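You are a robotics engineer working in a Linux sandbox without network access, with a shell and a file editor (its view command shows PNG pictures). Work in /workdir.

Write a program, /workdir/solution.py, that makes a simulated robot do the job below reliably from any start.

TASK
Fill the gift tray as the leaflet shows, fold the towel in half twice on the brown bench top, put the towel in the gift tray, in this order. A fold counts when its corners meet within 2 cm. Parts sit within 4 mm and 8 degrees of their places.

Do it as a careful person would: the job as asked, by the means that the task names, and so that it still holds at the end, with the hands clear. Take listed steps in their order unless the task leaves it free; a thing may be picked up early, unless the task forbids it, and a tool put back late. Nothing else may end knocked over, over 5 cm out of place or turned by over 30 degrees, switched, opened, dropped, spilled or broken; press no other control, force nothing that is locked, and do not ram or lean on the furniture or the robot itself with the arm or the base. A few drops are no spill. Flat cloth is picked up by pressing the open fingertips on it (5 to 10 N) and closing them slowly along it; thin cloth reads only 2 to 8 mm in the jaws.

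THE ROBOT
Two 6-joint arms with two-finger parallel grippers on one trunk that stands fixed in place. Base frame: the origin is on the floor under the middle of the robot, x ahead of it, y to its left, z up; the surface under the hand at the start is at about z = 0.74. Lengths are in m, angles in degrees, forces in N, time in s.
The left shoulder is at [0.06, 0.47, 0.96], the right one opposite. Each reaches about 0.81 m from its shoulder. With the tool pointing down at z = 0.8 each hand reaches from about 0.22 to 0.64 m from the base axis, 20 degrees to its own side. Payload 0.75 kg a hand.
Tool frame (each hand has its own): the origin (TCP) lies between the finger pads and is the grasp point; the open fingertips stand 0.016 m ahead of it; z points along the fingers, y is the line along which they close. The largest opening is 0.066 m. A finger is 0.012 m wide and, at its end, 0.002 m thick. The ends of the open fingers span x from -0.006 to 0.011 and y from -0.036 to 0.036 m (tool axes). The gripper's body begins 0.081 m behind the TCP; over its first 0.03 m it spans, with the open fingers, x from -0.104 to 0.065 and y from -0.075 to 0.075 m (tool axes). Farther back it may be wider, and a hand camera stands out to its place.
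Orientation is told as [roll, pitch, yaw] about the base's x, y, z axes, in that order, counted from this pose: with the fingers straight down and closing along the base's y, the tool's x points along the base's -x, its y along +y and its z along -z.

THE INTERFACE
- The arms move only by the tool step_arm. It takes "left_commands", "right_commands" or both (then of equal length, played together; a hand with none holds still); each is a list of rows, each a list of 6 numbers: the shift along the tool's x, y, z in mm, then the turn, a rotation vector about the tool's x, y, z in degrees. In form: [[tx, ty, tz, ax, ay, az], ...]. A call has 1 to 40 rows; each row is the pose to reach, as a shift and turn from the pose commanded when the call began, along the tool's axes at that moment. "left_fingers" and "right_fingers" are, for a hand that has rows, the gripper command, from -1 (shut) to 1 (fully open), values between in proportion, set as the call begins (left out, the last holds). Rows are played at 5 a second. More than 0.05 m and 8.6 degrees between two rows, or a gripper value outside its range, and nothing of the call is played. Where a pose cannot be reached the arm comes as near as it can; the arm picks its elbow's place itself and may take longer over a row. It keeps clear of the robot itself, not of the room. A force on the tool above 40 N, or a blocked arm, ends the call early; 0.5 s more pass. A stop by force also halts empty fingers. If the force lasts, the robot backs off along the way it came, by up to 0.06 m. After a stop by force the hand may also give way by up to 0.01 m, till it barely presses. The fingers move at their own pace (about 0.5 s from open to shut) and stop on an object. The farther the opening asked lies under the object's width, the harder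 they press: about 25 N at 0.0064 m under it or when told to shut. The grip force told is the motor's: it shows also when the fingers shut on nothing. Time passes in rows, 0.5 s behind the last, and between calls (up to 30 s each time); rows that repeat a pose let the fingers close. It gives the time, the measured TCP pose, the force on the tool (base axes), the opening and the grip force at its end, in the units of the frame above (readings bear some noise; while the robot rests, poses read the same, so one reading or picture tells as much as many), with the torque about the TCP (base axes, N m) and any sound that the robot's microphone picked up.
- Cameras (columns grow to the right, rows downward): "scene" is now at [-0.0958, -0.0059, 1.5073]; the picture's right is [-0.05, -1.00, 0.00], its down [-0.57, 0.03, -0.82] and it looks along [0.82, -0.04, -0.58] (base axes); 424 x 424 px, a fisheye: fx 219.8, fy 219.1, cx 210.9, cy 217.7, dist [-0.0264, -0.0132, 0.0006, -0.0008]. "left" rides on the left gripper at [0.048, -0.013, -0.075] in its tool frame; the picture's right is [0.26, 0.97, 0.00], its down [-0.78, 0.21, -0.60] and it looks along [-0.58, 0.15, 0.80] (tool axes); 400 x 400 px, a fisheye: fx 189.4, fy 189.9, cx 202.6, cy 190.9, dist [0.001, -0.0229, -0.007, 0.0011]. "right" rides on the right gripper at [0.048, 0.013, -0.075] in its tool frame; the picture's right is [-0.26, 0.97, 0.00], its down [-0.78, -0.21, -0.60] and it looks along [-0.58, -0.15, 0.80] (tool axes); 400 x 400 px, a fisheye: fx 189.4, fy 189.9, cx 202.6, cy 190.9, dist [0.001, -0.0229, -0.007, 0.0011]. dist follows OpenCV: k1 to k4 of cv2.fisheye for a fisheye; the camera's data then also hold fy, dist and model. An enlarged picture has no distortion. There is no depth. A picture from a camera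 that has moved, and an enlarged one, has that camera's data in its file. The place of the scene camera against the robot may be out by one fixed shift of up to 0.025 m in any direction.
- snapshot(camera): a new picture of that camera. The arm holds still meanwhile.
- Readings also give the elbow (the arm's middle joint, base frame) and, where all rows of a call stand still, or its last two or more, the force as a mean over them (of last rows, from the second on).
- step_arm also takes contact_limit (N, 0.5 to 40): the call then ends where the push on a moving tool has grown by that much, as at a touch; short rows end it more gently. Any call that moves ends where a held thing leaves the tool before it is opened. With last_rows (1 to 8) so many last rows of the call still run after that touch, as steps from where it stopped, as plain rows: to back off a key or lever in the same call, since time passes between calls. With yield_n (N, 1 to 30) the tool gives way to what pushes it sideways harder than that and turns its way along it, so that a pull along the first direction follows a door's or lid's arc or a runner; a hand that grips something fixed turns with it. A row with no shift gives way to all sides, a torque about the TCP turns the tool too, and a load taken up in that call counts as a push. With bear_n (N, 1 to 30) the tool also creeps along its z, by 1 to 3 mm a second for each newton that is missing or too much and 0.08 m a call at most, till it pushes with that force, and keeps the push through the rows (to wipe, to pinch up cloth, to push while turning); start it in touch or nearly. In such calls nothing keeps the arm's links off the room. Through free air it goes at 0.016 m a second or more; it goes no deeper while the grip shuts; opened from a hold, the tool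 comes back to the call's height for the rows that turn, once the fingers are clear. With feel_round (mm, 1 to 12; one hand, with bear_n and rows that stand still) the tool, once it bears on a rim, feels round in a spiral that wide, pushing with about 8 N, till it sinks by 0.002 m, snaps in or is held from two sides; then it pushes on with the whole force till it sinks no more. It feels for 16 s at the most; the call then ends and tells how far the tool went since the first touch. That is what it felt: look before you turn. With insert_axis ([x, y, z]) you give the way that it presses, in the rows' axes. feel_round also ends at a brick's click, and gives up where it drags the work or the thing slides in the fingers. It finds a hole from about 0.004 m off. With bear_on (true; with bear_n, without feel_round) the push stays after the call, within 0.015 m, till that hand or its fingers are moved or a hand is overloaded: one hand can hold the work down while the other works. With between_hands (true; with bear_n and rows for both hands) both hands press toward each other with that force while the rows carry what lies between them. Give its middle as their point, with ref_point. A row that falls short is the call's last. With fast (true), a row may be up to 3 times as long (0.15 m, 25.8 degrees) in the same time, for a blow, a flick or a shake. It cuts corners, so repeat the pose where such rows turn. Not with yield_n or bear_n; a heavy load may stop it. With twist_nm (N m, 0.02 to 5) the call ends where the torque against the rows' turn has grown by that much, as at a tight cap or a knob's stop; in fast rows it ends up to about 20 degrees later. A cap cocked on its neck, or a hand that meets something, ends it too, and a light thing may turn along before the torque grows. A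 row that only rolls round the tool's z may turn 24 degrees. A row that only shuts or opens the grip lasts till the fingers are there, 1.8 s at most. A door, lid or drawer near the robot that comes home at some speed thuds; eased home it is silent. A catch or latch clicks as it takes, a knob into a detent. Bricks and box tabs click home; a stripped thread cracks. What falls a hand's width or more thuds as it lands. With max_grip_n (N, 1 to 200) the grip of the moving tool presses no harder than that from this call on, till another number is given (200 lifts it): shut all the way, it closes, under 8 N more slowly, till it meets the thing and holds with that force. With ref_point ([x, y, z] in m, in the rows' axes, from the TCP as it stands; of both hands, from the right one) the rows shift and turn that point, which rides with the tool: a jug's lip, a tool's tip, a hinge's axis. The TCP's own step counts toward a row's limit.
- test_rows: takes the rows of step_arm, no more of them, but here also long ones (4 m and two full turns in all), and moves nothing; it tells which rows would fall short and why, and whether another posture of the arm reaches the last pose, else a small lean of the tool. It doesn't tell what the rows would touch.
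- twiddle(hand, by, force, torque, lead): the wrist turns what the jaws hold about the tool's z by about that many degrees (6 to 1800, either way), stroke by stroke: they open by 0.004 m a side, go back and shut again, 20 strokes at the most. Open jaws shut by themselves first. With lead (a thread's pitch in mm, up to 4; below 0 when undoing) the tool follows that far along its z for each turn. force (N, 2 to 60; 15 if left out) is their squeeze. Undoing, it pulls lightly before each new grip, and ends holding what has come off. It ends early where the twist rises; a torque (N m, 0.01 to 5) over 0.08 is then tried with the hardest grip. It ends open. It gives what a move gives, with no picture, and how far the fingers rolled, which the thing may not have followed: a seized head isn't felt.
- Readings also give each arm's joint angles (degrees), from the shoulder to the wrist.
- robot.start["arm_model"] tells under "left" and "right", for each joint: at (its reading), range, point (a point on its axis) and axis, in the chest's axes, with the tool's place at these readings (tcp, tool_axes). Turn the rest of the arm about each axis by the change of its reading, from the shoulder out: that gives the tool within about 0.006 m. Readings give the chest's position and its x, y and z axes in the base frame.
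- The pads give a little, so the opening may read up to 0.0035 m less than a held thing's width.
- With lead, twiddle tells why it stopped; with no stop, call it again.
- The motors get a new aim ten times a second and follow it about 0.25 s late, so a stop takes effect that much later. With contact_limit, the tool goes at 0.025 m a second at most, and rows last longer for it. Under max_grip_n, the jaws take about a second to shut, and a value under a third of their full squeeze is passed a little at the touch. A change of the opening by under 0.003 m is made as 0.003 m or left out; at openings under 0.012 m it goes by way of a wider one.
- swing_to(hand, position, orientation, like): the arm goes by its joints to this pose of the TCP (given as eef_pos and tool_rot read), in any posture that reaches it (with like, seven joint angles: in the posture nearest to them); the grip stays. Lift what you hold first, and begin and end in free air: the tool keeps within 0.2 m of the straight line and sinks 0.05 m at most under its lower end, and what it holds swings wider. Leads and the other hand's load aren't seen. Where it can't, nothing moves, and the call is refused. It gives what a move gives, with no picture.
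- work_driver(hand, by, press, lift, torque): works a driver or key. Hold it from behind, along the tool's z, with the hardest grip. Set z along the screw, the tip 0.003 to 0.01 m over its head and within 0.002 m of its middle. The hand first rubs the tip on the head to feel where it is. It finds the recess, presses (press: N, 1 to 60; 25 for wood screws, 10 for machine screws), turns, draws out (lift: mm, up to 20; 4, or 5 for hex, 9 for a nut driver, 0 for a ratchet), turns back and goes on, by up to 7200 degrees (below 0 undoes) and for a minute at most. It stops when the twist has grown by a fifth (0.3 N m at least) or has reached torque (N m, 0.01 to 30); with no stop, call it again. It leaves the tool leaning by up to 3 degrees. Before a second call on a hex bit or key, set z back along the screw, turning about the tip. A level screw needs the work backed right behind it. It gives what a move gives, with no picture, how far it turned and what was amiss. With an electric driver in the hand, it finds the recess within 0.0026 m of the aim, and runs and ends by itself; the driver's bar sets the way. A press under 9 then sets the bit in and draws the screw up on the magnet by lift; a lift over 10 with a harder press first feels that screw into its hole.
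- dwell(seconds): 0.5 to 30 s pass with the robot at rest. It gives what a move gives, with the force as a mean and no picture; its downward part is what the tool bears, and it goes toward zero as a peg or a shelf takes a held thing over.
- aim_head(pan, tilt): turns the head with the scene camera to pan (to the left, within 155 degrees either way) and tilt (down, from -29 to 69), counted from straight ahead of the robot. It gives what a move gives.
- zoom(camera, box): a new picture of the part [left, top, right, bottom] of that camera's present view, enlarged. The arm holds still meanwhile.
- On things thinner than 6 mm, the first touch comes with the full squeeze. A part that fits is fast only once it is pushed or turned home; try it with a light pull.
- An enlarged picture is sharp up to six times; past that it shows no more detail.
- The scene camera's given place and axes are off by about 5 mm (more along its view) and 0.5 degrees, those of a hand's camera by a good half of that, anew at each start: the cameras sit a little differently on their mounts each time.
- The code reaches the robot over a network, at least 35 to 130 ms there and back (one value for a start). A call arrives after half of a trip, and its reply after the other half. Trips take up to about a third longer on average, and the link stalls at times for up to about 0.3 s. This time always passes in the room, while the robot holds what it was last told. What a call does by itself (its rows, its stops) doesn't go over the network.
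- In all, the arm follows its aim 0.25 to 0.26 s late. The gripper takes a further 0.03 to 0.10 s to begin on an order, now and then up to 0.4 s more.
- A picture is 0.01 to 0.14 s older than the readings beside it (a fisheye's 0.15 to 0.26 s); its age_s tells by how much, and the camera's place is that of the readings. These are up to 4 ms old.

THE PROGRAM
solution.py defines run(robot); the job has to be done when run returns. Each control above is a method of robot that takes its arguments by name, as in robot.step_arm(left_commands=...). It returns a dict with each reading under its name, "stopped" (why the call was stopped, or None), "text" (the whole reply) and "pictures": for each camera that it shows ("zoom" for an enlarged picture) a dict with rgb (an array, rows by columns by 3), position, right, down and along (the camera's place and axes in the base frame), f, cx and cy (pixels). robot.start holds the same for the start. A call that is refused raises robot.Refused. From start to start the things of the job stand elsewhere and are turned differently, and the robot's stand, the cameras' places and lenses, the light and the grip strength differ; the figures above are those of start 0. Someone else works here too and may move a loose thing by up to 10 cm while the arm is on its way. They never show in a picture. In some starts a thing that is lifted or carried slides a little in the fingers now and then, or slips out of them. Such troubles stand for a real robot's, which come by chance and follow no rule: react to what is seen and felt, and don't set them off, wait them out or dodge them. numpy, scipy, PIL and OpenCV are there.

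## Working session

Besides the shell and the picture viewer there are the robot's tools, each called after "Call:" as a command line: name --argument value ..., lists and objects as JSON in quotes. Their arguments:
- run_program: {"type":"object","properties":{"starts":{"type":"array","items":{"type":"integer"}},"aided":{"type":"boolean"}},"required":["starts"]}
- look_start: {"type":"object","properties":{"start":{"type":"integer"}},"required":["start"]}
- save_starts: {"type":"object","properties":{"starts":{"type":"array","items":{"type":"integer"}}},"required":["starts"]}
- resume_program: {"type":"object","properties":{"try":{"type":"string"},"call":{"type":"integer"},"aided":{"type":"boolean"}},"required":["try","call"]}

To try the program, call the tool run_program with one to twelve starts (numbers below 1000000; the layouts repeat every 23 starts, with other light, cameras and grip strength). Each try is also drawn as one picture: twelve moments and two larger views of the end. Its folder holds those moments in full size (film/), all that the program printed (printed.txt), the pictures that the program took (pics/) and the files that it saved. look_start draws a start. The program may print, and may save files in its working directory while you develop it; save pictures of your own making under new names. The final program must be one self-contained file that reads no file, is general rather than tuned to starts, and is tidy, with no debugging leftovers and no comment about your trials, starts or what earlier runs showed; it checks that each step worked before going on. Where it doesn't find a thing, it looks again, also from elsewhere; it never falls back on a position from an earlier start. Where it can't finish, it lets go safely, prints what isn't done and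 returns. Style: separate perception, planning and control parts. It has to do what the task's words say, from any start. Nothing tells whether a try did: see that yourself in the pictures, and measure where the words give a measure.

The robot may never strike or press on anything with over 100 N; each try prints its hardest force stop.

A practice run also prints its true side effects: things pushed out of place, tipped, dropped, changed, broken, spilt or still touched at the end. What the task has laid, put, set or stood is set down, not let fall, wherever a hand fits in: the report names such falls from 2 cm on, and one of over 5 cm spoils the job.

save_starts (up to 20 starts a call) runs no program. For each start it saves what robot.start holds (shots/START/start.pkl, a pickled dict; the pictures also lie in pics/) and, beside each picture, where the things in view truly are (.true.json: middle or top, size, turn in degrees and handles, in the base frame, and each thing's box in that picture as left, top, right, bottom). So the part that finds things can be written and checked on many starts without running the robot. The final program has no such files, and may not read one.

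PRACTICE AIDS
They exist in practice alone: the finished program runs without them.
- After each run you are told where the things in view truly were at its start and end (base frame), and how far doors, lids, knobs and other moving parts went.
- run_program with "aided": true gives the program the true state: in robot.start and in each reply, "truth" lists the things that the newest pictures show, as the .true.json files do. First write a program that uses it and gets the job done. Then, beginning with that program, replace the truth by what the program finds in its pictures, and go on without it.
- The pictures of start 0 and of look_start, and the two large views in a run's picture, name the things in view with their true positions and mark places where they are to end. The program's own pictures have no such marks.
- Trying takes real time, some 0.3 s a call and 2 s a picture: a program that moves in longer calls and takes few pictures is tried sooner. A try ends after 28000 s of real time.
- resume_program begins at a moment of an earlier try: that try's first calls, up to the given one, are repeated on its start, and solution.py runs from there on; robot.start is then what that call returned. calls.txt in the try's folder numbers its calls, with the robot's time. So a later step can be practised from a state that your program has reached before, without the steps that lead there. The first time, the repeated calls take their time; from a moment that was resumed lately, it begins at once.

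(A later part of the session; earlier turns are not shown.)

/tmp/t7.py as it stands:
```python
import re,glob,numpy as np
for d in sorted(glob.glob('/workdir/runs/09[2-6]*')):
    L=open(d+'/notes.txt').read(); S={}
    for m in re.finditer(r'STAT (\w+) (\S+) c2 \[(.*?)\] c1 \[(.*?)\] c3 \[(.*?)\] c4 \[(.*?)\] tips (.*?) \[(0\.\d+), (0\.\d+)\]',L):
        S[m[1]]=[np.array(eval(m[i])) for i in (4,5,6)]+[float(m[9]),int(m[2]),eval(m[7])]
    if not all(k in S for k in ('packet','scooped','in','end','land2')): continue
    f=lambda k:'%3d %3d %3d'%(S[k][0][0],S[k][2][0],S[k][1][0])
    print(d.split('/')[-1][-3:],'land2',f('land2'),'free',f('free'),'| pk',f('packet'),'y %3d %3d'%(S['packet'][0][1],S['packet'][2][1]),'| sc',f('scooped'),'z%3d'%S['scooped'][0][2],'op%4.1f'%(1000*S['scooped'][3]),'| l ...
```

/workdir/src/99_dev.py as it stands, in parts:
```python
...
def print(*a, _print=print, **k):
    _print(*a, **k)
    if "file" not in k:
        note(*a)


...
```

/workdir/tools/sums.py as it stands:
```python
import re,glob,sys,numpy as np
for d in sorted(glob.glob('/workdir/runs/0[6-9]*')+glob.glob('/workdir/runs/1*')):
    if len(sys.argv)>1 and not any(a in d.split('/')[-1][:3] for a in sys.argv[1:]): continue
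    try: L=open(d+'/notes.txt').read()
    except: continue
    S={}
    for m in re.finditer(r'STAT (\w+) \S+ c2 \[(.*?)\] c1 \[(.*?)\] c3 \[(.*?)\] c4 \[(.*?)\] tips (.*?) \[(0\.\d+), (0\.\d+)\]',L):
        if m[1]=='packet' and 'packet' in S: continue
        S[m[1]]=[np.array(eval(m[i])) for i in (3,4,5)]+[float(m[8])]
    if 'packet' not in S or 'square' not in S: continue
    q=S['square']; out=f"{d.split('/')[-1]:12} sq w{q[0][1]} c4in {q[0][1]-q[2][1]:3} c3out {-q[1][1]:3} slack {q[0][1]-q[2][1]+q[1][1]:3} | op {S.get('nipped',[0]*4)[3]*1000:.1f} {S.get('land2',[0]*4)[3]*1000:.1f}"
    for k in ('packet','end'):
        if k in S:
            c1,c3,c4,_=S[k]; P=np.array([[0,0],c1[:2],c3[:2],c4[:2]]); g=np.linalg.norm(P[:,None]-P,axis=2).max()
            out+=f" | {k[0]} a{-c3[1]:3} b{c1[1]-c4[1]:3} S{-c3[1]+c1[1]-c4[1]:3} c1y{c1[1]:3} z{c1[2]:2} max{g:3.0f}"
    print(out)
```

Call:
run_program --starts '[115,116,118,120,123,125,126,127,132,133,134,136]' --aided true

```text
start 115: the program ran to its end; ended at 843 s after 437 calls; force stops 1, the hardest at 40 N; side effects: none; picture: runs/099_start115/film.png
truly, at the start (base frame, m): gift tray middle [0.549, -0.398, 0.76], turned 172.0 degrees; hair mask jar middle [0.303, -0.225, 0.765], turned 142.0 degrees; shampoo bar box middle [0.496, 0.063, 0.775], turned -3.0 degrees; hair oil bottle middle [0.472, -0.166, 0.785], turned 153.0 degrees; hair tie box middle [0.487, -0.058, 0.78], turned -56.0 degrees; hair mist bottle middle [0.552, -0.066, 0.789], turned -114.0 degrees; conditioner bottle middle [0.604, 0.025, 0.799], turned -84.0 degrees; towel middle [0.405, 0.246, 0.758], its own corners [[0.282, 0.316, 0.754], [0.404, 0.266, 0.743], [0.572, 0.178, 0.743], [0.341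, 0.087, 0.743]], 37% lying open; brown bench top top [0.605, 0.02, 0.74], turned -90.0 degrees; gift tray top [0.517, -0.393, 0.744], turned 172.0 degrees
truly, at the end (base frame, m): gift tray middle [0.548, -0.397, 0.76], turned 172.0 degrees; hair mask jar middle [0.652, -0.288, 0.769], turned 164.0 degrees; shampoo bar box middle [0.645, -0.345, 0.779], turned 172.0 degrees; hair oil bottle middle [0.636, -0.392, 0.789], turned 115.0 degrees; hair tie box middle [0.631, -0.439, 0.784], turned -9.0 degrees; hair mist bottle middle [0.625, -0.483, 0.793], turned -151.0 degrees; conditioner bottle middle [0.617, -0.535, 0.803], turned -107.0 degrees; towel middle [0.523, -0.406, 0.756], its own corners [[0.58, -0.522, 0.774], [0.573, -0.522, 0.747], [0.583, -0.52, 0.747], [0.583, -0.525, 0.766]], 27% lying open; brown bench top top [0.605, 0.02, 0.74], turned -90.0 degrees; gift tray top [0.515, -0.393, 0.744], turned 172.0 degrees; sun fluid box middle [0.535, -0.82, 0.789], turned -75.0 degrees; wide lock lid middle [0.45, -0.895, 0.757], turned -99.0 degrees
Setback: the arm stopped in row 2 (right hand): the force on the tool passed its limit at 40 N (the readings are from after the stop); the commanded pose is now the measured one.
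The gift tray is filled, with the folded towel in it.

start 116: the program ran to its end; ended at 976 s after 493 calls; force stops 0; side effects: none; picture: runs/099_start116/film.png
truly, at the start (base frame, m): gift tray middle [0.532, -0.267, 0.76], turned -95.0 degrees; hair mask jar middle [0.364, 0.114, 0.765], turned 147.0 degrees; shampoo bar box middle [0.431, 0.013, 0.775], turned 162.0 degrees; hair oil bottle middle [0.644, 0.155, 0.785], turned 2.0 degrees; hair tie box middle [0.48, 0.089, 0.78], turned -3.0 degrees; hair mist bottle middle [0.636, -0.016, 0.789], turned -88.0 degrees; conditioner bottle middle [0.606, 0.064, 0.799], turned 85.0 degrees; towel middle [0.485, 0.382, 0.758], its own corners [[0.395, 0.468, 0.775], [0.488, 0.401, 0.743], [0.653, 0.297, 0.743], [0.413, 0.232, 0.743]], 36% lying open; brown bench top top [0.655, 0.12, 0.74], turned -90.0 degrees; gift tray top [0.529, -0.3, 0.744], turned -95.0 degrees
truly, at the end (base frame, m): gift tray middle [0.532, -0.272, 0.76], turned -94.0 degrees; hair mask jar middle [0.416, -0.176, 0.769], turned 24.0 degrees; shampoo bar box middle [0.472, -0.179, 0.779], turned -94.0 degrees; hair oil bottle middle [0.521, -0.183, 0.789], turned -61.0 degrees; hair tie box middle [0.566, -0.187, 0.784], turned -93.0 degrees; hair mist bottle middle [0.613, -0.189, 0.793], turned 180.0 degrees; conditioner bottle middle [0.665, -0.191, 0.803], turned 63.0 degrees; towel middle [0.551, -0.297, 0.756], its own corners [[0.659, -0.234, 0.78], [0.66, -0.236, 0.747], [0.666, -0.229, 0.747], [0.66, -0.228, 0.754]], 27% lying open; brown bench top top [0.655, 0.12, 0.74], turned -90.0 degrees; gift tray top [0.53, -0.305, 0.744], turned -94.0 degrees; wide lock lid middle [0.5,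 -0.795, 0.757], turned -99.0 degrees; sun fluid box middle [0.585, -0.72, 0.789], turned -75.0 degrees
The gift tray is filled, with the folded towel in it.

start 118: the program ran to its end; ended at 786 s after 398 calls; force stops 0; side effects: none; picture: runs/099_start118/film.png
truly, at the start (base frame, m): gift tray middle [0.514, -0.301, 0.76], turned 5.0 degrees; hair mask jar middle [0.325, -0.06, 0.765], turned 24.0 degrees; shampoo bar box middle [0.459, 0.03, 0.775], turned 87.0 degrees; hair oil bottle middle [0.49, -0.069, 0.785], turned 140.0 degrees; hair tie box middle [0.415, -0.057, 0.78], turned -67.0 degrees; hair mist bottle middle [0.596, -0.05, 0.789], turned -71.0 degrees; conditioner bottle middle [0.604, 0.024, 0.799], turned 5.0 degrees; towel middle [0.454, 0.331, 0.757], its own corners [[0.343, 0.429, 0.743], [0.462, 0.356, 0.743], [0.618, 0.244, 0.743], [0.375, 0.184, 0.743]], 37% lying open; brown bench top top [0.655, 0.07, 0.74], turned -90.0 degrees; gift tray top [0.547, -0.298, 0.744], turned 5.0 degrees
truly, at the end (base frame, m): gift tray middle [0.513, -0.301, 0.76], turned 4.0 degrees; hair mask jar middle [0.435, -0.429, 0.769], turned 28.0 degrees; shampoo bar box middle [0.43, -0.373, 0.779], turned -176.0 degrees; hair oil bottle middle [0.427, -0.325, 0.789], turned 174.0 degrees; hair tie box middle [0.423, -0.278, 0.784], turned -175.0 degrees; hair mist bottle middle [0.42, -0.233, 0.793], turned -22.0 degrees; conditioner bottle middle [0.417, -0.181, 0.803], turned -66.0 degrees; towel middle [0.554, -0.309, 0.756], its own corners [[0.629, -0.413, 0.77], [0.633, -0.404, 0.747], [0.639, -0.404, 0.747], [0.64, -0.412, 0.77]], 27% lying open; brown bench top top [0.655, 0.07, 0.74], turned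 -90.0 degrees; gift tray top [0.546, -0.298, 0.744], turned 4.0 degrees; wide lock lid middle [0.5, -0.845, 0.757], turned -99.0 degrees; sun fluid box middle [0.585, -0.77, 0.789], turned -75.0 degrees
The gift tray is filled, with the folded towel in it.

start 120: the program ran to its end; ended at 947 s after 437 calls; force stops 0; side effects: none; picture: runs/099_start120/film.png
truly, at the start (base frame, m): gift tray middle [0.513, -0.36, 0.76], turned -97.0 degrees; hair mask jar middle [0.302, -0.076, 0.765], turned 32.0 degrees; shampoo bar box middle [0.615, -0.071, 0.775], turned 171.0 degrees; hair oil bottle middle [0.308, 0.063, 0.785], turned -99.0 degrees; hair tie box middle [0.566, -0.183, 0.78], turned 177.0 degrees; hair mist bottle middle [0.558, -0.02, 0.789], turned -61.0 degrees; conditioner bottle middle [0.439, -0.046, 0.799], turned -15.0 degrees; towel middle [0.461, 0.293, 0.759], its own corners [[0.336, 0.363, 0.743], [0.461, 0.31, 0.743], [0.623, 0.232, 0.743], [0.39, 0.14, 0.743]], 35% lying open; brown bench top top [0.605, 0.02, 0.74], turned -90.0 degrees; gift tray top [0.509, -0.392, 0.744], turned -97.0 degrees
truly, at the end (base frame, m): gift tray middle [0.514, -0.359, 0.76], turned -97.0 degrees; hair mask jar middle [0.405, -0.257, 0.769], turned 24.0 degrees; shampoo bar box middle [0.459, -0.264, 0.779], turned 83.0 degrees; hair oil bottle middle [0.507, -0.27, 0.789], turned -166.0 degrees; hair tie box middle [0.555, -0.276, 0.784], turned -96.0 degrees; hair mist bottle middle [0.6, -0.281, 0.793], turned -142.0 degrees; conditioner bottle middle [0.651, -0.288, 0.803], turned -52.0 degrees; towel middle [0.544, -0.389, 0.755], its own corners [[0.658, -0.339, 0.775], [0.663, -0.336, 0.747], [0.656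, -0.325, 0.746], [0.658, -0.325, 0.76]], 27% lying open; brown bench top top [0.605, 0.02, 0.74], turned -90.0 degrees; gift tray top [0.51, -0.392, 0.744], turned -97.0 degrees; sun fluid box middle [0.535, -0.82, 0.789], turned -75.0 degrees; wide lock lid middle [0.45, -0.895, 0.757], turned -99.0 degrees
The gift tray is filled, with the folded towel in it.

start 123: the program ran to its end; ended at 699 s after 366 calls; force stops 0; side effects: none; picture: runs/099_start123/film.png
truly, at the start (base frame, m): gift tray middle [0.475, -0.491, 0.76], turned -64.0 degrees; hair mask jar middle [0.444, -0.115, 0.765], turned -96.0 degrees; shampoo bar box middle [0.404, -0.274, 0.775], turned 165.0 degrees; hair oil bottle middle [0.275, -0.068, 0.785], turned 37.0 degrees; hair tie box middle [0.333, -0.139, 0.78], turned 71.0 degrees; hair mist bottle middle [0.523, -0.187, 0.789], turned -119.0 degrees; conditioner bottle middle [0.594, -0.158, 0.799], turned -87.0 degrees; towel middle [0.477, 0.162, 0.757], its own corners [[0.38, 0.271, 0.743], [0.486, 0.183, 0.743], [0.594, 0.053, 0.743], [0.385, 0.018, 0.743]], 37% lying open; brown bench top top [0.605, -0.08, 0.74], turned -90.0 degrees; gift tray top [0.489, -0.52, 0.744], turned -64.0 degrees
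truly, at the end (base frame, m): gift tray middle [0.474, -0.49, 0.76], turned -65.0 degrees; hair mask jar middle [0.326, -0.463, 0.769], turned -157.0 degrees; shampoo bar box middle [0.376, -0.439, 0.779], turned 115.0 degrees; hair oil bottle middle [0.421, -0.419, 0.789], turned 2.0 degrees; hair tie box middle [0.464, -0.398, 0.784], turned -64.0 degrees; hair mist bottle middle [0.503, -0.378, 0.793], turned -124.0 degrees; conditioner bottle middle [0.552, -0.356, 0.803], turned -107.0 degrees; towel middle [0.478, -0.534, 0.756], its own corners [[0.414, -0.645, 0.773], [0.411, -0.642, 0.747], [0.418, -0.648, 0.747], [0.414, -0.65, 0.76]], 27% lying open; brown bench top top [0.605, -0.08, 0.74], turned -90.0 degrees; gift tray top [0.488, -0.52, 0.744], turned -65.0 degrees
The gift tray is filled, with the folded towel in it.

start 125: the program ran to its end; ended at 806 s after 402 calls; force stops 0; side effects: none; picture: runs/099_start125/film.png
truly, at the start (base frame, m): gift tray middle [0.477, -0.346, 0.76], turned -5.0 degrees; hair mask jar middle [0.304, -0.05, 0.765], turned -170.0 degrees; shampoo bar box middle [0.471, 0.057, 0.775], turned 73.0 degrees; hair oil bottle middle [0.421, -0.09, 0.785], turned -14.0 degrees; hair tie box middle [0.526, -0.119, 0.78], turned -69.0 degrees; hair mist bottle middle [0.498, -0.022, 0.789], turned -75.0 degrees; conditioner bottle middle [0.603, -0.1, 0.799], turned 2.0 degrees; towel middle [0.377, 0.276, 0.758], its own corners [[0.275, 0.381, 0.743], [0.384, 0.295, 0.743], [0.523, 0.168, 0.743], [0.274, 0.146, 0.743]], 37% lying open; brown bench top top [0.605, 0.02, 0.74], turned -90.0 degrees; gift tray top [0.51, -0.348, 0.744], turned -5.0 degrees
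truly, at the end (base frame, m): gift tray middle [0.476, -0.346, 0.76], turned -5.0 degrees; hair mask jar middle [0.377, -0.461, 0.769], turned 170.0 degrees; shampoo bar box middle [0.382, -0.405, 0.779], turned -5.0 degrees; hair oil bottle middle [0.387, -0.356, 0.789], turned 12.0 degrees; hair tie box middle [0.39, -0.309, 0.784], turned -6.0 degrees; hair mist bottle middle [0.394, -0.264, 0.793], turned -51.0 degrees; conditioner bottle middle [0.399, -0.213, 0.803], turned 42.0 degrees; towel middle [0.513, -0.369, 0.756], its own corners [[0.574, -0.481, 0.773], [0.577, -0.48, 0.747], [0.583, -0.48, 0.747], [0.583, -0.483, 0.767]], 27% lying open; brown bench top top [0.605, 0.02, 0.74], turned -90.0 degrees; gift tray top [0.508, -0.349, 0.744], turned -5.0 degrees; sun fluid box middle [0.535, -0.82, 0.789], turned -75.0 degrees; wide lock lid middle [0.45, -0.895, 0.757], turned -99.0 degrees
The gift tray is filled, with the folded towel in it.

start 126: the program ran to its end; ended at 968 s after 499 calls; force stops 0; side effects: none; picture: runs/099_start126/film.png
truly, at the start (base frame, m): gift tray middle [0.489, -0.276, 0.76], turned -159.0 degrees; hair mask jar middle [0.309, -0.003, 0.765], turned -157.0 degrees; shampoo bar box middle [0.361, 0.098, 0.775], turned 6.0 degrees; hair oil bottle middle [0.692, 0.111, 0.785], turned -28.0 degrees; hair tie box middle [0.559, 0.016, 0.78], turned 94.0 degrees; hair mist bottle middle [0.582, 0.088, 0.789], turned -115.0 degrees; conditioner bottle middle [0.481, -0.037, 0.799], turned 172.0 degrees; towel middle [0.417, 0.367, 0.758], its own corners [[0.304, 0.456, 0.743], [0.422, 0.388, 0.743], [0.578, 0.286, 0.743], [0.34, 0.218, 0.743]], 37% lying open; brown bench top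 top [0.605, 0.12, 0.74], turned -90.0 degrees; gift tray top [0.458, -0.288, 0.744], turned -159.0 degrees
truly, at the end (base frame, m): gift tray middle [0.488, -0.276, 0.76], turned -159.0 degrees; hair mask jar middle [0.527, -0.131, 0.769], turned 166.0 degrees; shampoo bar box middle [0.547, -0.182, 0.779], turned 21.0 degrees; hair oil bottle middle [0.564, -0.227, 0.789], turned -65.0 degrees; hair tie box middle [0.58, -0.271, 0.784], turned 22.0 degrees; hair mist bottle middle [0.598, -0.313, 0.793], turned 150.0 degrees; conditioner bottle middle [0.617, -0.362, 0.803], turned 179.0 degrees; towel middle [0.478, -0.3, 0.757], its own corners [[0.578, -0.38, 0.784], [0.573, -0.373, 0.747], [0.584, -0.379, 0.747], [0.583, -0.375, 0.76]], 27% lying open; brown bench top top [0.605, 0.12, 0.74], turned -90.0 degrees; gift tray top [0.457, -0.288, 0.744], turned -159.0 degrees; sun fluid box middle [0.535, -0.72, 0.789], turned -75.0 degrees; wide lock lid middle [0.45, -0.795, 0.757], turned -99.0 degrees; tall security case middle [0.555, -0.81, 0.783], turned -78.0 degrees
Setback: the arm stopped in row 5 (left hand): the held thing left the tool; the commanded pose is now the measured one.
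Setback: the hair mask jar is not where it was.
The gift tray is filled, with the folded towel in it.

start 127: the program ran to its end; ended at 827 s after 412 calls; force stops 0; side effects: none; picture: runs/099_start127/film.png
truly, at the start (base frame, m): gift tray middle [0.428, -0.246, 0.76], turned -90.0 degrees; hair mask jar middle [0.351, -0.063, 0.765], turned -108.0 degrees; shampoo bar box middle [0.395, 0.144, 0.775], turned -47.0 degrees; hair oil bottle middle [0.491, 0.089, 0.785], turned -55.0 degrees; hair tie box middle [0.318, 0.084, 0.78], turned -28.0 degrees; hair mist bottle middle [0.451, -0.005, 0.789], turned -66.0 degrees; conditioner bottle middle [0.552, 0.053, 0.799], turned -78.0 degrees; towel middle [0.335, 0.352, 0.758], its own corners [[0.257, 0.47, 0.743], [0.342, 0.371, 0.743], [0.459, 0.218, 0.743], [0.216, 0.231, 0.743]], 37% lying open; brown bench top top [0.555, 0.12, 0.74], turned -90.0 degrees; gift tray top [0.428, -0.279, 0.744], turned -90.0 degrees
truly, at the end (base frame, m): gift tray middle [0.428, -0.249, 0.76], turned -89.0 degrees; hair mask jar middle [0.304, -0.162, 0.769], turned -100.0 degrees; shampoo bar box middle [0.361, -0.161, 0.779], turned -89.0 degrees; hair oil bottle middle [0.409, -0.161, 0.789], turned -115.0 degrees; hair tie box middle [0.456, -0.16, 0.784], turned -90.0 degrees; hair mist bottle middle [0.501, -0.159, 0.793], turned -88.0 degrees; conditioner bottle middle [0.552, -0.16, 0.803], turned -121.0 degrees; towel middle [0.453, -0.277, 0.756], its own corners [[0.565, -0.208, 0.77], [0.545, -0.201, 0.747], [0.558, -0.195, 0.749], [0.56, -0.197, 0.771]], 27% lying open; brown bench top top [0.555, 0.12, 0.74], turned -90.0 degrees; gift tray top [0.428, -0.282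, 0.744], turned -89.0 degrees; sun fluid box middle [0.485, -0.72, 0.789], turned -75.0 degrees; wide lock lid middle [0.4, -0.795, 0.757], turned -99.0 degrees; tall security case middle [0.505, -0.81, 0.783], turned -78.0 degrees
Setback: the hair mask jar is not where it was.
The gift tray is filled, with the folded towel in it.

start 132: the program ran to its end; ended at 839 s after 418 calls; force stops 0; side effects: none; picture: runs/099_start132/film.png
truly, at the start (base frame, m): gift tray middle [0.537, -0.426, 0.76], turned 8.0 degrees; hair mask jar middle [0.331, -0.157, 0.765], turned 19.0 degrees; shampoo bar box middle [0.65, -0.114, 0.775], turned -159.0 degrees; hair oil bottle middle [0.49, -0.214, 0.785], turned 179.0 degrees; hair tie box middle [0.567, -0.045, 0.78], turned 169.0 degrees; hair mist bottle middle [0.571, -0.163, 0.789], turned -83.0 degrees; conditioner bottle middle [0.399, -0.006, 0.799], turned 101.0 degrees; towel middle [0.416, 0.235, 0.758], its own corners [[0.294, 0.315, 0.743], [0.417, 0.257, 0.743], [0.559, 0.156, 0.743], [0.341, 0.086, 0.743]], 36% lying open; brown bench top top [0.605, -0.03, 0.74], turned -90.0 degrees; gift tray top [0.569, -0.421, 0.744], turned 8.0 degrees
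truly, at the end (base frame, m): gift tray middle [0.537, -0.425, 0.76], turned 8.0 degrees; hair mask jar middle [0.467, -0.558, 0.769], turned -64.0 degrees; shampoo bar box middle [0.459, -0.502, 0.779], turned -172.0 degrees; hair oil bottle middle [0.453, -0.456, 0.789], turned 82.0 degrees; hair tie box middle [0.446, -0.408, 0.784], turned 8.0 degrees; hair mist bottle middle [0.44, -0.364, 0.793], turned 150.0 degrees; conditioner bottle middle [0.433, -0.312, 0.803], turned 123.0 degrees; towel middle [0.58, -0.431, 0.756], its own corners [[0.663, -0.526, 0.771], [0.668, -0.526, 0.747], [0.67, -0.523, 0.752], [0.671, -0.525, 0.757]], 28% lying open; brown bench top top [0.605, -0.03, 0.74], turned -90.0 degrees; gift tray top [0.57, -0.421, 0.744], turned 8.0 degrees; sun fluid box middle [0.535, -0.87, 0.789], turned -75.0 degrees
The gift tray is filled, with the folded towel in it.

start 133: the program ran to its end; ended at 814 s after 385 calls; force stops 0; side effects: none; picture: runs/099_start133/film.png
truly, at the start (base frame, m): gift tray middle [0.448, -0.332, 0.76], turned -85.0 degrees; hair mask jar middle [0.327, -0.105, 0.765], turned -113.0 degrees; shampoo bar box middle [0.289, 0.036, 0.775], turned 145.0 degrees; hair oil bottle middle [0.444, 0.035, 0.785], turned -71.0 degrees; hair tie box middle [0.556, -0.084, 0.78], turned -37.0 degrees; hair mist bottle middle [0.548, -0.144, 0.789], turned -118.0 degrees; conditioner bottle middle [0.441, -0.051, 0.799], turned -67.0 degrees; towel middle [0.363, 0.272, 0.758], its own corners [[0.255, 0.351, 0.766], [0.36, 0.293, 0.743], [0.505, 0.228, 0.743], [0.316, 0.116, 0.743]], 33% lying open; brown bench top top [0.605, 0.02, 0.74], turned -90.0 degrees; gift tray top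 [0.451, -0.365, 0.744], turned -85.0 degrees
truly, at the end (base frame, m): gift tray middle [0.447, -0.333, 0.76], turned -85.0 degrees; hair mask jar middle [0.317, -0.257, 0.769], turned -107.0 degrees; shampoo bar box middle [0.373, -0.252, 0.779], turned 95.0 degrees; hair oil bottle middle [0.42, -0.247, 0.789], turned -65.0 degrees; hair tie box middle [0.468, -0.242, 0.784], turned -85.0 degrees; hair mist bottle middle [0.513, -0.238, 0.793], turned -127.0 degrees; conditioner bottle middle [0.565, -0.233, 0.803], turned -107.0 degrees; towel middle [0.477, -0.357, 0.756], its own corners [[0.574, -0.276, 0.766], [0.573, -0.276, 0.747], [0.572, -0.268, 0.746], [0.575, -0.268, 0.759]], 27% lying open; brown bench top top [0.605, 0.02, 0.74], turned -90.0 degrees; gift tray top [0.45, -0.366, 0.744], turned -85.0 degrees; sun fluid box middle [0.535, -0.82, 0.789], turned -75.0 degrees; wide lock lid middle [0.45, -0.895, 0.757], turned -99.0 degrees
The gift tray is filled, with the folded towel in it.

start 134: the program ran to its end; ended at 807 s after 417 calls; force stops 0; side effects: none; picture: runs/099_start134/film.png
truly, at the start (base frame, m): gift tray middle [0.466, -0.284, 0.76], turned -93.0 degrees; hair mask jar middle [0.323, -0.001, 0.765], turned 148.0 degrees; shampoo bar box middle [0.468, -0.092, 0.775], turned -84.0 degrees; hair oil bottle middle [0.63, 0.061, 0.785], turned -84.0 degrees; hair tie box middle [0.425, 0.056, 0.78], turned -134.0 degrees; hair mist bottle middle [0.565, 0.026, 0.789], turned -89.0 degrees; conditioner bottle middle [0.511, 0.001, 0.799], turned 85.0 degrees; towel middle [0.506, 0.348, 0.759], its own corners [[0.417, 0.432, 0.775], [0.507, 0.366, 0.743], [0.669, 0.255, 0.743],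 [0.422, 0.202, 0.743]], 35% lying open; brown bench top top [0.655, 0.07, 0.74], turned -90.0 degrees; gift tray top [0.464, -0.317, 0.744], turned -93.0 degrees
truly, at the end (base frame, m): gift tray middle [0.463, -0.286, 0.76], turned -93.0 degrees; hair mask jar middle [0.346, -0.192, 0.769], turned 130.0 degrees; shampoo bar box middle [0.404, -0.195, 0.779], turned -93.0 degrees; hair oil bottle middle [0.45, -0.197, 0.789], turned -162.0 degrees; hair tie box middle [0.497, -0.2, 0.784], turned -90.0 degrees; hair mist bottle middle [0.543, -0.202, 0.793], turned -33.0 degrees; conditioner bottle middle [0.594, -0.204, 0.803], turned 53.0 degrees; towel middle [0.484, -0.308, 0.756], its own corners [[0.596, -0.248, 0.778], [0.587, -0.247, 0.747], [0.593, -0.24, 0.75], [0.597, -0.24, 0.755]], 27% lying open; brown bench top top [0.655, 0.07, 0.74], turned -90.0 degrees; gift tray top [0.462, -0.319, 0.744], turned -93.0 degrees; sun fluid box middle [0.585, -0.77, 0.789], turned -75.0 degrees; wide lock lid middle [0.5, -0.845, 0.757], turned -99.0 degrees
Setback: the hair mist bottle is not in the hand as it was.
The gift tray is filled, with the folded towel in it.

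start 136: the program ran to its end; ended at 915 s after 458 calls; force stops 0; side effects: none; picture: runs/099_start136/film.png
truly, at the start (base frame, m): gift tray middle [0.441, -0.224, 0.76], turned 79.0 degrees; hair mask jar middle [0.492, 0.061, 0.765], turned -29.0 degrees; shampoo bar box middle [0.611, 0.081, 0.775], turned 19.0 degrees; hair oil bottle middle [0.348, -0.002, 0.785], turned 137.0 degrees; hair tie box middle [0.298, 0.061, 0.78], turned 58.0 degrees; hair mist bottle middle [0.596, 0.015, 0.789], turned -58.0 degrees; conditioner bottle middle [0.455, -0.026, 0.799], turned -86.0 degrees; towel middle [0.413, 0.395, 0.757], its own corners [[0.353, 0.523, 0.743], [0.425, 0.412, 0.743], [0.507, 0.255, 0.743], [0.285, 0.289, 0.743]], 36% lying open; brown bench top top [0.605, 0.12, 0.74], turned -90.0 degrees; gift tray top [0.447, -0.192, 0.744], turned 79.0 degrees
truly, at the end (base frame, m): gift tray middle [0.437, -0.244, 0.76], turned 82.0 degrees; hair mask jar middle [0.546, -0.347, 0.769], turned 22.0 degrees; shampoo bar box middle [0.49, -0.339, 0.779], turned -98.0 degrees; hair oil bottle middle [0.442, -0.334, 0.789], turned 82.0 degrees; hair tie box middle [0.394, -0.326, 0.784], turned 82.0 degrees; hair mist bottle middle [0.35, -0.32, 0.793], turned 178.0 degrees; conditioner bottle middle [0.299, -0.313, 0.803], turned -110.0 degrees; towel middle [0.459, -0.209, 0.756], its own corners [[0.582, -0.155, 0.766], [0.566, -0.149, 0.747], [0.559, -0.142, 0.747], [0.577, -0.144, 0.755]], 28% lying open; brown bench top top [0.605, 0.12, 0.74], turned -90.0 degrees; gift tray top [0.441, -0.211, 0.744], turned 82.0 degrees; sun fluid box middle [0.535, -0.72, 0.789], turned -75.0 degrees; wide lock lid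 middle [0.45, -0.795, 0.757], turned -99.0 degrees; tall security case middle [0.555, -0.81, 0.783], turned -78.0 degrees
The gift tray is filled, with the folded towel in it.
```

```bash
cd /workdir && python3 tools/sums.py 099; sed -i 's/09\[2-6\]\*/099*/' /tmp/t7.py; python3 /tmp/t7.py; grep -n -B8 -A6 "Setback" runs/099_start115/notes.txt | cut -c1-200; grep -h "true in seat" runs/099_start136/notes.txt | tail -6; grep -n "tray" runs/099_start136/notes.txt | cut -c1-120 | tail -22
```

```text
099_start115 sq w255 c4in  24 c3out  12 slack  12 | op 6.7 5.9 | p a 14 b  1 S 15 c1y -7 z26 max 15 | e a 10 b  3 S 13 c1y -7 z34 max 10
099_start116 sq w257 c4in  17 c3out   7 slack  10 | op 7.1 4.2 | p a  7 b 14 S 21 c1y  8 z34 max 17 | e a  7 b  6 S 13 c1y -2 z40 max  9
099_start118 sq w257 c4in  14 c3out   8 slack   6 | op 5.8 5.1 | p a 10 b 16 S 26 c1y 13 z21 max 23 | e a  6 b 11 S 17 c1y  5 z30 max 14
099_start120 sq w255 c4in   9 c3out   5 slack   4 | op 7.3 6.9 | p a  6 b 10 S 16 c1y 10 z25 max 16 | e a 10 b 14 S 24 c1y  4 z35 max 14
099_start123 sq w258 c4in  18 c3out   5 slack  13 | op 7.5 6.8 | p a  6 b  7 S 13 c1y  4 z26 max 10 | e a  8 b  5 S 13 c1y -4 z33 max  9
099_start125 sq w254 c4in  14 c3out  10 slack   4 | op 4.0 3.6 | p a 10 b 14 S 24 c1y 12 z20 max 22 | e a  6 b  9 S 15 c1y  3 z33 max  9
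099_start126 sq w253 c4in  10 c3out   7 slack   3 | op 7.1 6.7 | p a  7 b 18 S 25 c1y 11 z21 max 18 | e a  8 b  7 S 15 c1y -2 z44 max 13
099_start127 sq w257 c4in   9 c3out   5 slack   4 | op 4.2 3.8 | p a  6 b 19 S 25 c1y 18 z20 max 26 | e a  6 b 11 S 17 c1y  7 z30 max 21
099_start132 sq w256 c4in  13 c3out   4 slack   9 | op 7.2 6.5 | p a  4 b 16 S 20 c1y 11 z21 max 17 | e a  2 b  8 S 10 c1y  5 z31 max  8
099_start133 sq w257 c4in  16 c3out   6 slack  10 | op 6.7 4.2 | p a  6 b 12 S 18 c1y 10 z22 max 16 | e a  8 b  8 S 16 c1y  0 z26 max  9
099_start134 sq w257 c4in  13 c3out   7 slack   6 | op 7.3 4.2 | p a  7 b 17 S 24 c1y  7 z22 max 17 | e a  7 b  8 S 15 c1y  1 z38 max 12
099_start136 sq w256 c4in  16 c3out  12 slack   4 | op 4.2 3.8 | p a 12 b 15 S 27 c1y 14 z22 max 29 | e a  6 b 10 S 16 c1y  4 z26 max 27
115 land2  19  -6   5 free   9  -7   6 | pk   0  -5   5 y  -7  -8 | sc -15 -12   6 z 60 op10.0 | l3  11   2  10 | in   0  -1   2 | end   1  -2   3 turn 16
116 land2  27   4  -1 free  18   4  -1 | pk   6   4  -2 y   8  -6 | sc -15 -13   5 z 58 op12.7 | l3  26  22   9 | in  -4  -3  -6 | end   1   1  -6 turn 108
118 land2  20   8  -1 free  13   0  -1 | pk   1   1  -1 y  13  -3 | sc -13 -15   5 z 49 op10.5 | l3  10   3   5 | in  -9  -7   2 | end  -9  -9   0 turn 33
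120 land2  17   8   0 free   5  -4   0 | pk  -2  -2   0 y  10   0 | sc -19 -20   2 z 60 op12.5 | l3  13   5   4 | in   1   3   6 | end   5   6   8 turn 104
123 land2  24  11   2 free   9   0   2 | pk   0   3   1 y   4  -3 | sc -14  -6   3 z 66 op11.7 | l3  14   5   5 | in   0  -2   3 | end   1  -1   4 turn -37
125 land2  25  11   1 free  18   0   1 | pk   0   0   1 y  12  -2 | sc -16 -16   7 z 48 op11.1 | l3   6  -1   8 | in  -5  -6  -2 | end  -1  -2   1 turn 15
126 land2  19  13  -1 free   9  -2  -2 | pk  -2  -1  -2 y  11  -7 | sc -19 -15  -1 z 46 op10.0 | l3   4  13   4 | in -12  -9 -11 | end  -8  -5 -10 turn 38
127 land2  23  11  -2 free   2  -5  -3 | pk -14  -4  -3 y  18  -1 | sc -22 -18  -5 z 42 op 9.5 | l3   9   6   7 | in -20 -17 -13 | end -20 -15 -13 turn -250
132 land2  17  -9   1 free  -2 -10   1 | pk  -7  -7   0 y  11  -5 | sc -13  -4  -1 z 38 op 9.5 | l3  -1   3   3 | in  -1   0   2 | end   1   1   3 turn 29
133 land2  19   5  -1 free   9  -1  -1 | pk  -2  -2  -1 y  10  -2 | sc -20 -16   3 z 42 op11.6 | l3  11   6   6 | in  -9  -9   1 | end  -1  -3   0 turn -247
134 land2  22   9   3 free   6  -4   3 | pk   0  -2   2 y   7 -10 | sc -11   1   1 z 57 op 9.8 | l3   5   7   5 | in -10  -8  -5 | end  -9 -10  -6 turn 114
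136 land2  20   4   0 free   8 -10   1 | pk -13  -9  -1 y  14  -1 | sc -25  -8   4 z 41 op10.5 | l3   4   5   6 | in -17  -9  10 | end -17 -10   8 turn 92
293-[332 616s] STAT square 64 c2 [524, -82, 3] c1 [2, 256, 3] c3 [7, -10, 22] c4 [0, 230, 9] tips [] [0.0118, 0.0115] gaps [26, 12, 256, 240, 266, 230]
294-[332 616s] cost 0.2001 0.1908 [ -0.5   4.    0.    0.    0.  -35.2]
295-[336 628s]    towel [[295, 32, 3], [524, -82, 3], [536, -80, 22], [317, 19, 9]]
296-[336 628s] corner stack right [289.  35.] [293.8  32.8]
297-[337 630s]   sink 0.046 [-0.1  0.2 -0.1  0.4  0.7  2.1]
298-[338 632s]   sink 0.028 [-0.2 -0.9 -1.2 -4.6  1.9 -0.4]
299-[339 634s]   sink 0.01 [-0.  -1.  -2.7 -5.1  1.2 -3.6]
300-[340 636s]   pressed right -0.6768 [-0.1 -1.7 -1. ] tilt 13.6165 reach 18.7823
301:[341 637s] Setback: the arm stopped in row 2 (right hand): the force on the tool passed its limit at 40 N (the readings are from after the stop); the commanded pose is now the measured one.
302-[346 650s]    towel [[288, 33, 3], [515, -83, 3], [528, -84, 13], [308, 19, 10]]
303-[346 650s] SHAPE 1 0.0647 (array([282.4,  35.2, 523.8, -86.9, 629.3, 130.7, 399.3, 250.3]), array([270.5, 241.8, 259.2, 244.8]), 63)
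304-[347 650s] STAT square 63 c2 [515, -83, 3] c1 [-1, 255, 3] c3 [5, -12, 13] c4 [-4, 231, 10] tips [] [0.0118, 0.0518] gaps [24, 13, 255, 243, 267, 231]
305-[347 650s] cost 0.1819 0.1908 [ -5.1   2.8  -0.    0.    0.  -55.8]
306-[351 662s]    towel [[288, 33, 3], [515, -83, 3], [528, -84, 13], [308, 19, 10]]
307-[351 662s] corner stack right [282.4  35.2] [286.7  32.9]
[260 486s]    true in seat hair mist bottle [ 0.2 -0.2 33. ]  tilt 0
[264 492s]    true in seat hair mist bottle [-0.   0.8  0. ]  tilt 0
[268 498s]    true in seat hair mist bottle [ 0.2 -0.2  0. ]  tilt 0
[288 532s]    true in seat conditioner bottle [-1.5 -1.5 30. ]  tilt 0
[292 538s]    true in seat conditioner bottle [-0.4 -2.3  0. ]  tilt 1
[296 544s]    true in seat conditioner bottle [-0.6 -1.3  0. ]  tilt 0
1:[5 6s] find tray (589, 611, array([-2.8, -7.6, -3.2,  4.5, -3.2,  0.6]))
17:[39 91s] find tray (589, 611, array([-2.2, -4.4, -1.3,  4.7, -2.4,  2.9]))
28:[41 91s] calib tray [-1.8 20.3  6.4]
29:[41 91s]    truth-est tray [0.6 0.8 0. ] 0.2 tilt 0
110:[137 290s] tray 150 163 [-1.5  0.2 -0.1 -2.   1.9  6.4]
115:[141 296s] tray 117 128 [-0.7  0.5  0.2 -2.1  2.2  1. ]
139:[167 342s] tray 262 287 [ 1.1 -0.2 -0.3 -0.7  0.1 -7.7]
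144:[171 348s] tray 202 215 [ 0.1  0.  -0.1 -0.6  1.4 -2.2]
168:[197 392s] tray 284 299 [ 0.5  0.2  0.7  0.8 -1.6  7.2]
173:[201 397s] tray 272 283 [ 0.1 -0.1  0.5  0.5 -0.5 -0.2]
195:[225 436s] tray 137 167 [ 0.3 -0.5  0.4  0.1 -0.2 -2.6]
200:[229 441s] tray 83 112 [-0.6  0.2  0.5 -0.4 -0.6 -0.4]
224:[255 479s] tray 251 256 [ 0.3 -0.4  0.6 -0.  -0.   1.8]
229:[259 484s] tray 211 221 [-0.2  0.3  0.5 -0.1  0.3  0.7]
251:[283 525s] tray 85 89 [ 1.1 -0.5  0.4  0.1 -0.2 -4.1]
256:[287 530s] tray 77 88 [ 0.2 -0.8  0.  -0.2  0.3 -2.6]
350:[413 811s] find tray None
351:[415 811s] find tray (205, 218, array([-3.4, -0.8,  0.2, -0.2,  0.7, -2.7]))
372:[447 889s] tray 118 121 [-0.5 -0.4  0.5 -0.   0.3  2.6]
377:[453 905s] tray 110 116 [-1.1 -0.2  0.9 -0.4  0.3 -0.7]
383:[458 915s] The gift tray is filled, with the folded towel in it.
```

```bash
cd /workdir && cat > /tmp/t8.py <<'EOF'
import re,glob,numpy as np
rows=[]
for d in sorted(glob.glob('/workdir/runs/09[569]*')):
    L=open(d+'/notes.txt').read(); S={}
    for m in re.finditer(r'STAT (\w+) (\S+) c2 \[(.*?)\] c1 \[(.*?)\] c3 \[(.*?)\] c4 \[(.*?)\] tips (.*?) \[(0\.\d+), (0\.\d+)\]',L):
        S[m[1]]=dict(c2=np.array(eval(m[3])),c1=np.array(eval(m[4])),c3=np.array(eval(m[5])),c4=np.array(eval(m[6])),op=float(m[9])*1000,yaw=int(m[2]),tips=eval(m[7]))
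    l=S['land2']; t=np.array(l['tips'][-1]); r=S['raised']
    f=lambda k:'%3d %3d,%3d %3d'%(*S[k]['c1'][:2],*S[k]['c4'][:2])
    P=np.array([[0,0],*[S['packet'][k][:2] for k in('c1','c3','c4')]]); g=np.linalg.norm(P[:,None]-P,axis=2).max()
    rows.append((S['nipped']['op'],'%s op %.1f %.1f %.1f tip %3d %3d  d1 %2.0f d4 %2.0f | l2 %s | fr %s | pk %s c3 %2d %3d | g %2.0f mid %3.0f'%(d.split('/')[-1].replace('_start','/'),S['nipped']['op'],r['op'],l['op'],t[0],t[1],np.linalg.norm(l['c1']-t),np.linalg.norm(l['c4']-t),f('land2'),f('free'),f('packet'),*S['packet']['c3'][:2],g,(S['packet']['c1'][1]+S['packet']['c4'][1]-S['packet']['c3'][1])/2)))
for _,s in sorted(rows): print(s)
EOF
python3 /tmp/t8.py
```

```text
099/125 op 4.0 3.8 3.6 tip  18  20  d1  7 d4  9 | l2  25  18, 11  20 | fr  18   8,  0  -3 | pk   0  12,  0  -2 c3  1 -10 | g 22 mid  10
095/79 op 4.2 4.0 4.0 tip  28  26  d1 13 d4  9 | l2  39  21, 27  20 | fr  24  -9, 21 -25 | pk  15 -12, 20 -27 c3 -2  -5 | g 34 mid -17
099/127 op 4.2 3.8 3.8 tip  13  27  d1 10 d4 12 | l2  23  25, 11  28 | fr   2  11, -5  -2 | pk -14  18, -4  -1 c3 -3  -6 | g 26 mid  12
099/136 op 4.2 3.8 3.8 tip  13  23  d1  8 d4 19 | l2  20  20,  4  25 | fr   8   5,-10  -3 | pk -13  14, -9  -1 c3 -1 -12 | g 29 mid  12
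095/72 op 4.3 4.0 4.0 tip  25  22  d1 12 d4  6 | l2  35  16, 25  20 | fr  13   0,  8 -11 | pk   9   2,  9 -13 c3 -1  -6 | g 16 mid  -2
096/105 op 4.3 4.3 4.3 tip  23  29  d1 11 d4 24 | l2  33  24, 21  18 | fr  14   7,  4  -8 | pk   1   9,  2  -9 c3  0  -5 | g 18 mid   2
096/113 op 4.6 3.8 3.8 tip  22  20  d1  5 d4 23 | l2  25  18, 10  19 | fr   9   0,  1  -5 | pk   3   1,  1  -4 c3  1 -11 | g 12 mid   4
096/98 op 4.6 4.2 4.2 tip  21  21  d1 10 d4 25 | l2  21  16,  3  22 | fr  12   1,  0  -1 | pk   3   3,  1  -1 c3 -1  -8 | g 12 mid   5
095/89 op 4.8 4.4 4.4 tip  24  16  d1  8 d4 10 | l2  32  15, 18  19 | fr  13  -1,  6  -4 | pk  -4   5,  4  -5 c3  6 -12 | g 20 mid   6
099/118 op 5.8 5.4 5.1 tip  15  22  d1  5 d4 12 | l2  20  21,  8  24 | fr  13  11,  0  -1 | pk   1  13,  1  -3 c3 -1 -10 | g 23 mid  10
096/104 op 6.1 5.9 6.1 tip  18  25  d1 13 d4 30 | l2  27  18,  2  32 | fr  15   5, -2  -6 | pk  16   4, -2  -6 c3 -4  -7 | g 23 mid   2
096/94 op 6.2 4.7 4.7 tip  19  19  d1  7 d4 24 | l2  25  22,  5  14 | fr  12   0, -4   0 | pk   0   1, -3   0 c3  3 -13 | g 14 mid   7
096/106 op 6.3 3.8 3.8 tip  19  21  d1  9 d4 32 | l2  26  18, -4  19 | fr  17   4,  5 -11 | pk   4   5,  5 -11 c3 -1  -8 | g 16 mid   1
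095/74 op 6.5 5.2 5.2 tip  26  30  d1  6 d4 35 | l2  29  30,  4  24 | fr  12  11,  8  -6 | pk   5  13, 10  -6 c3  6  -2 | g 20 mid   4
095/81 op 6.5 6.1 6.1 tip  22  20  d1 16 d4 12 | l2  34  15, 18  26 | fr  25  -3,  9  -6 | pk  25  -3,  9  -6 c3  0 -12 | g 27 mid   2
095/86 op 6.5 5.9 5.9 tip  26  19  d1 12 d4 24 | l2  32  13, 11  19 | fr  13  -5,  9 -13 | pk  13  -6, 10 -13 c3  2  -9 | g 16 mid  -5
095/69 op 6.7 4.3 4.3 tip  28  17  d1 14 d4 26 | l2  23  13,  8  18 | fr  15  -6, 10  -5 | pk  12  -7, 10  -6 c3 -1  -9 | g 14 mid  -2
095/78 op 6.7 6.4 6.4 tip  25  21  d1 11 d4 16 | l2  23  16, 12  25 | fr  15   0,  2   0 | pk   3   6,  3  -2 c3  5 -12 | g 18 mid   8
095/87 op 6.7 4.1 4.1 tip  27  20  d1 17 d4 14 | l2  31   8, 16  21 | fr  23  -8, 11  -7 | pk   7  -1,  9 -10 c3  1 -13 | g 13 mid   1
099/115 op 6.7 6.3 5.9 tip  16  12  d1  5 d4 28 | l2  19  12, -6  21 | fr   9  -8, -7  -7 | pk   0  -7, -5  -8 c3  5 -14 | g 15 mid  -0
099/133 op 6.7 4.0 4.2 tip  12  30  d1 12 d4 14 | l2  19  23,  5  26 | fr   9   6, -1  -2 | pk  -2  10, -2  -2 c3 -1  -6 | g 16 mid   7
096/96 op 6.8 6.5 6.5 tip  16  17  d1  9 d4 13 | l2  23  19, 10  18 | fr  11   4,  4  -8 | pk   1   6,  3  -8 c3 -4  -7 | g 14 mid   2
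095/76 op 7.0 6.7 6.7 tip  22  18  d1 10 d4 10 | l2  24  14, 16  20 | fr  16   1,  3  -4 | pk   1   7,  4  -6 c3  8  -8 | g 17 mid   4
095/84 op 7.0 3.8 3.8 tip  21  24  d1  4 d4 12 | l2  25  24, 13  24 | fr  14   8,  4  -4 | pk   2  11,  6  -5 c3 -4  -5 | g 17 mid   6
095/88 op 7.0 4.3 4.3 tip  24  25  d1 11 d4 32 | l2  33  20, 11  16 | fr  18   5,  7 -10 | pk  11   7,  9 -10 c3  3  -6 | g 17 mid   2
096/114 op 7.0 7.0 4.4 tip  22  16  d1 12 d4 24 | l2  18  17,  5  19 | fr  12  -3,  2  -5 | pk   6  -1,  2  -7 c3  2 -10 | g 10 mid   1
096/103 op 7.1 4.4 4.4 tip  23  26  d1  9 d4  5 | l2  31  22, 19  27 | fr  20   6,  7  -1 | pk   6   7,  5  -3 c3  1  -7 | g 15 mid   6
099/116 op 7.1 4.2 4.2 tip  20  25  d1  7 d4 27 | l2  27  24,  4  24 | fr  18   7,  4  -6 | pk   6   8,  4  -6 c3 -2  -7 | g 17 mid   4
099/126 op 7.1 6.4 6.7 tip  13  19  d1  6 d4  6 | l2  19  21, 13  21 | fr   9   8, -2  -7 | pk  -2  11, -1  -7 c3 -2  -7 | g 18 mid   6
096/93 op 7.2 6.7 6.7 tip  23  35  d1  7 d4 39 | l2  27  32,  3  29 | fr  10  11,  2  -8 | pk   2  12,  4  -8 c3  3  -1 | g 20 mid   2
099/132 op 7.2 6.5 6.5 tip  14  28  d1 10 d4 32 | l2  17  21, -9  22 | fr  -2   9,-10  -4 | pk  -7  11, -7  -5 c3  0  -4 | g 17 mid   5
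099/120 op 7.3 6.9 6.9 tip  14  25  d1  5 d4 13 | l2  17  27,  8  26 | fr   5   9, -4   1 | pk  -2  10, -2   0 c3  0  -6 | g 16 mid   8
099/134 op 7.3 4.2 4.2 tip  15  29  d1 10 d4 34 | l2  22  22,  9  25 | fr   6   5, -4  -9 | pk   0   7, -2 -10 c3  2  -7 | g 17 mid   2
096/108 op 7.4 7.0 7.0 tip  19  25  d1  8 d4 15 | l2  26  26, 20  20 | fr  10   9,  6  -7 | pk   5  11,  8  -7 c3  3  -1 | g 18 mid   2
099/123 op 7.5 6.9 6.8 tip  14  24  d1 13 d4 11 | l2  24  19, 11  23 | fr   9  -1,  0  -2 | pk   0   4,  3  -3 c3  1  -6 | g 10 mid   4
096/100 op 7.9 7.7 4.6 tip  20  29  d1 11 d4 18 | l2  26  24, 12  27 | fr  18   0, 12  -9 | pk  10   0, 12 -11 c3 -2  -4 | g 16 mid  -4
```

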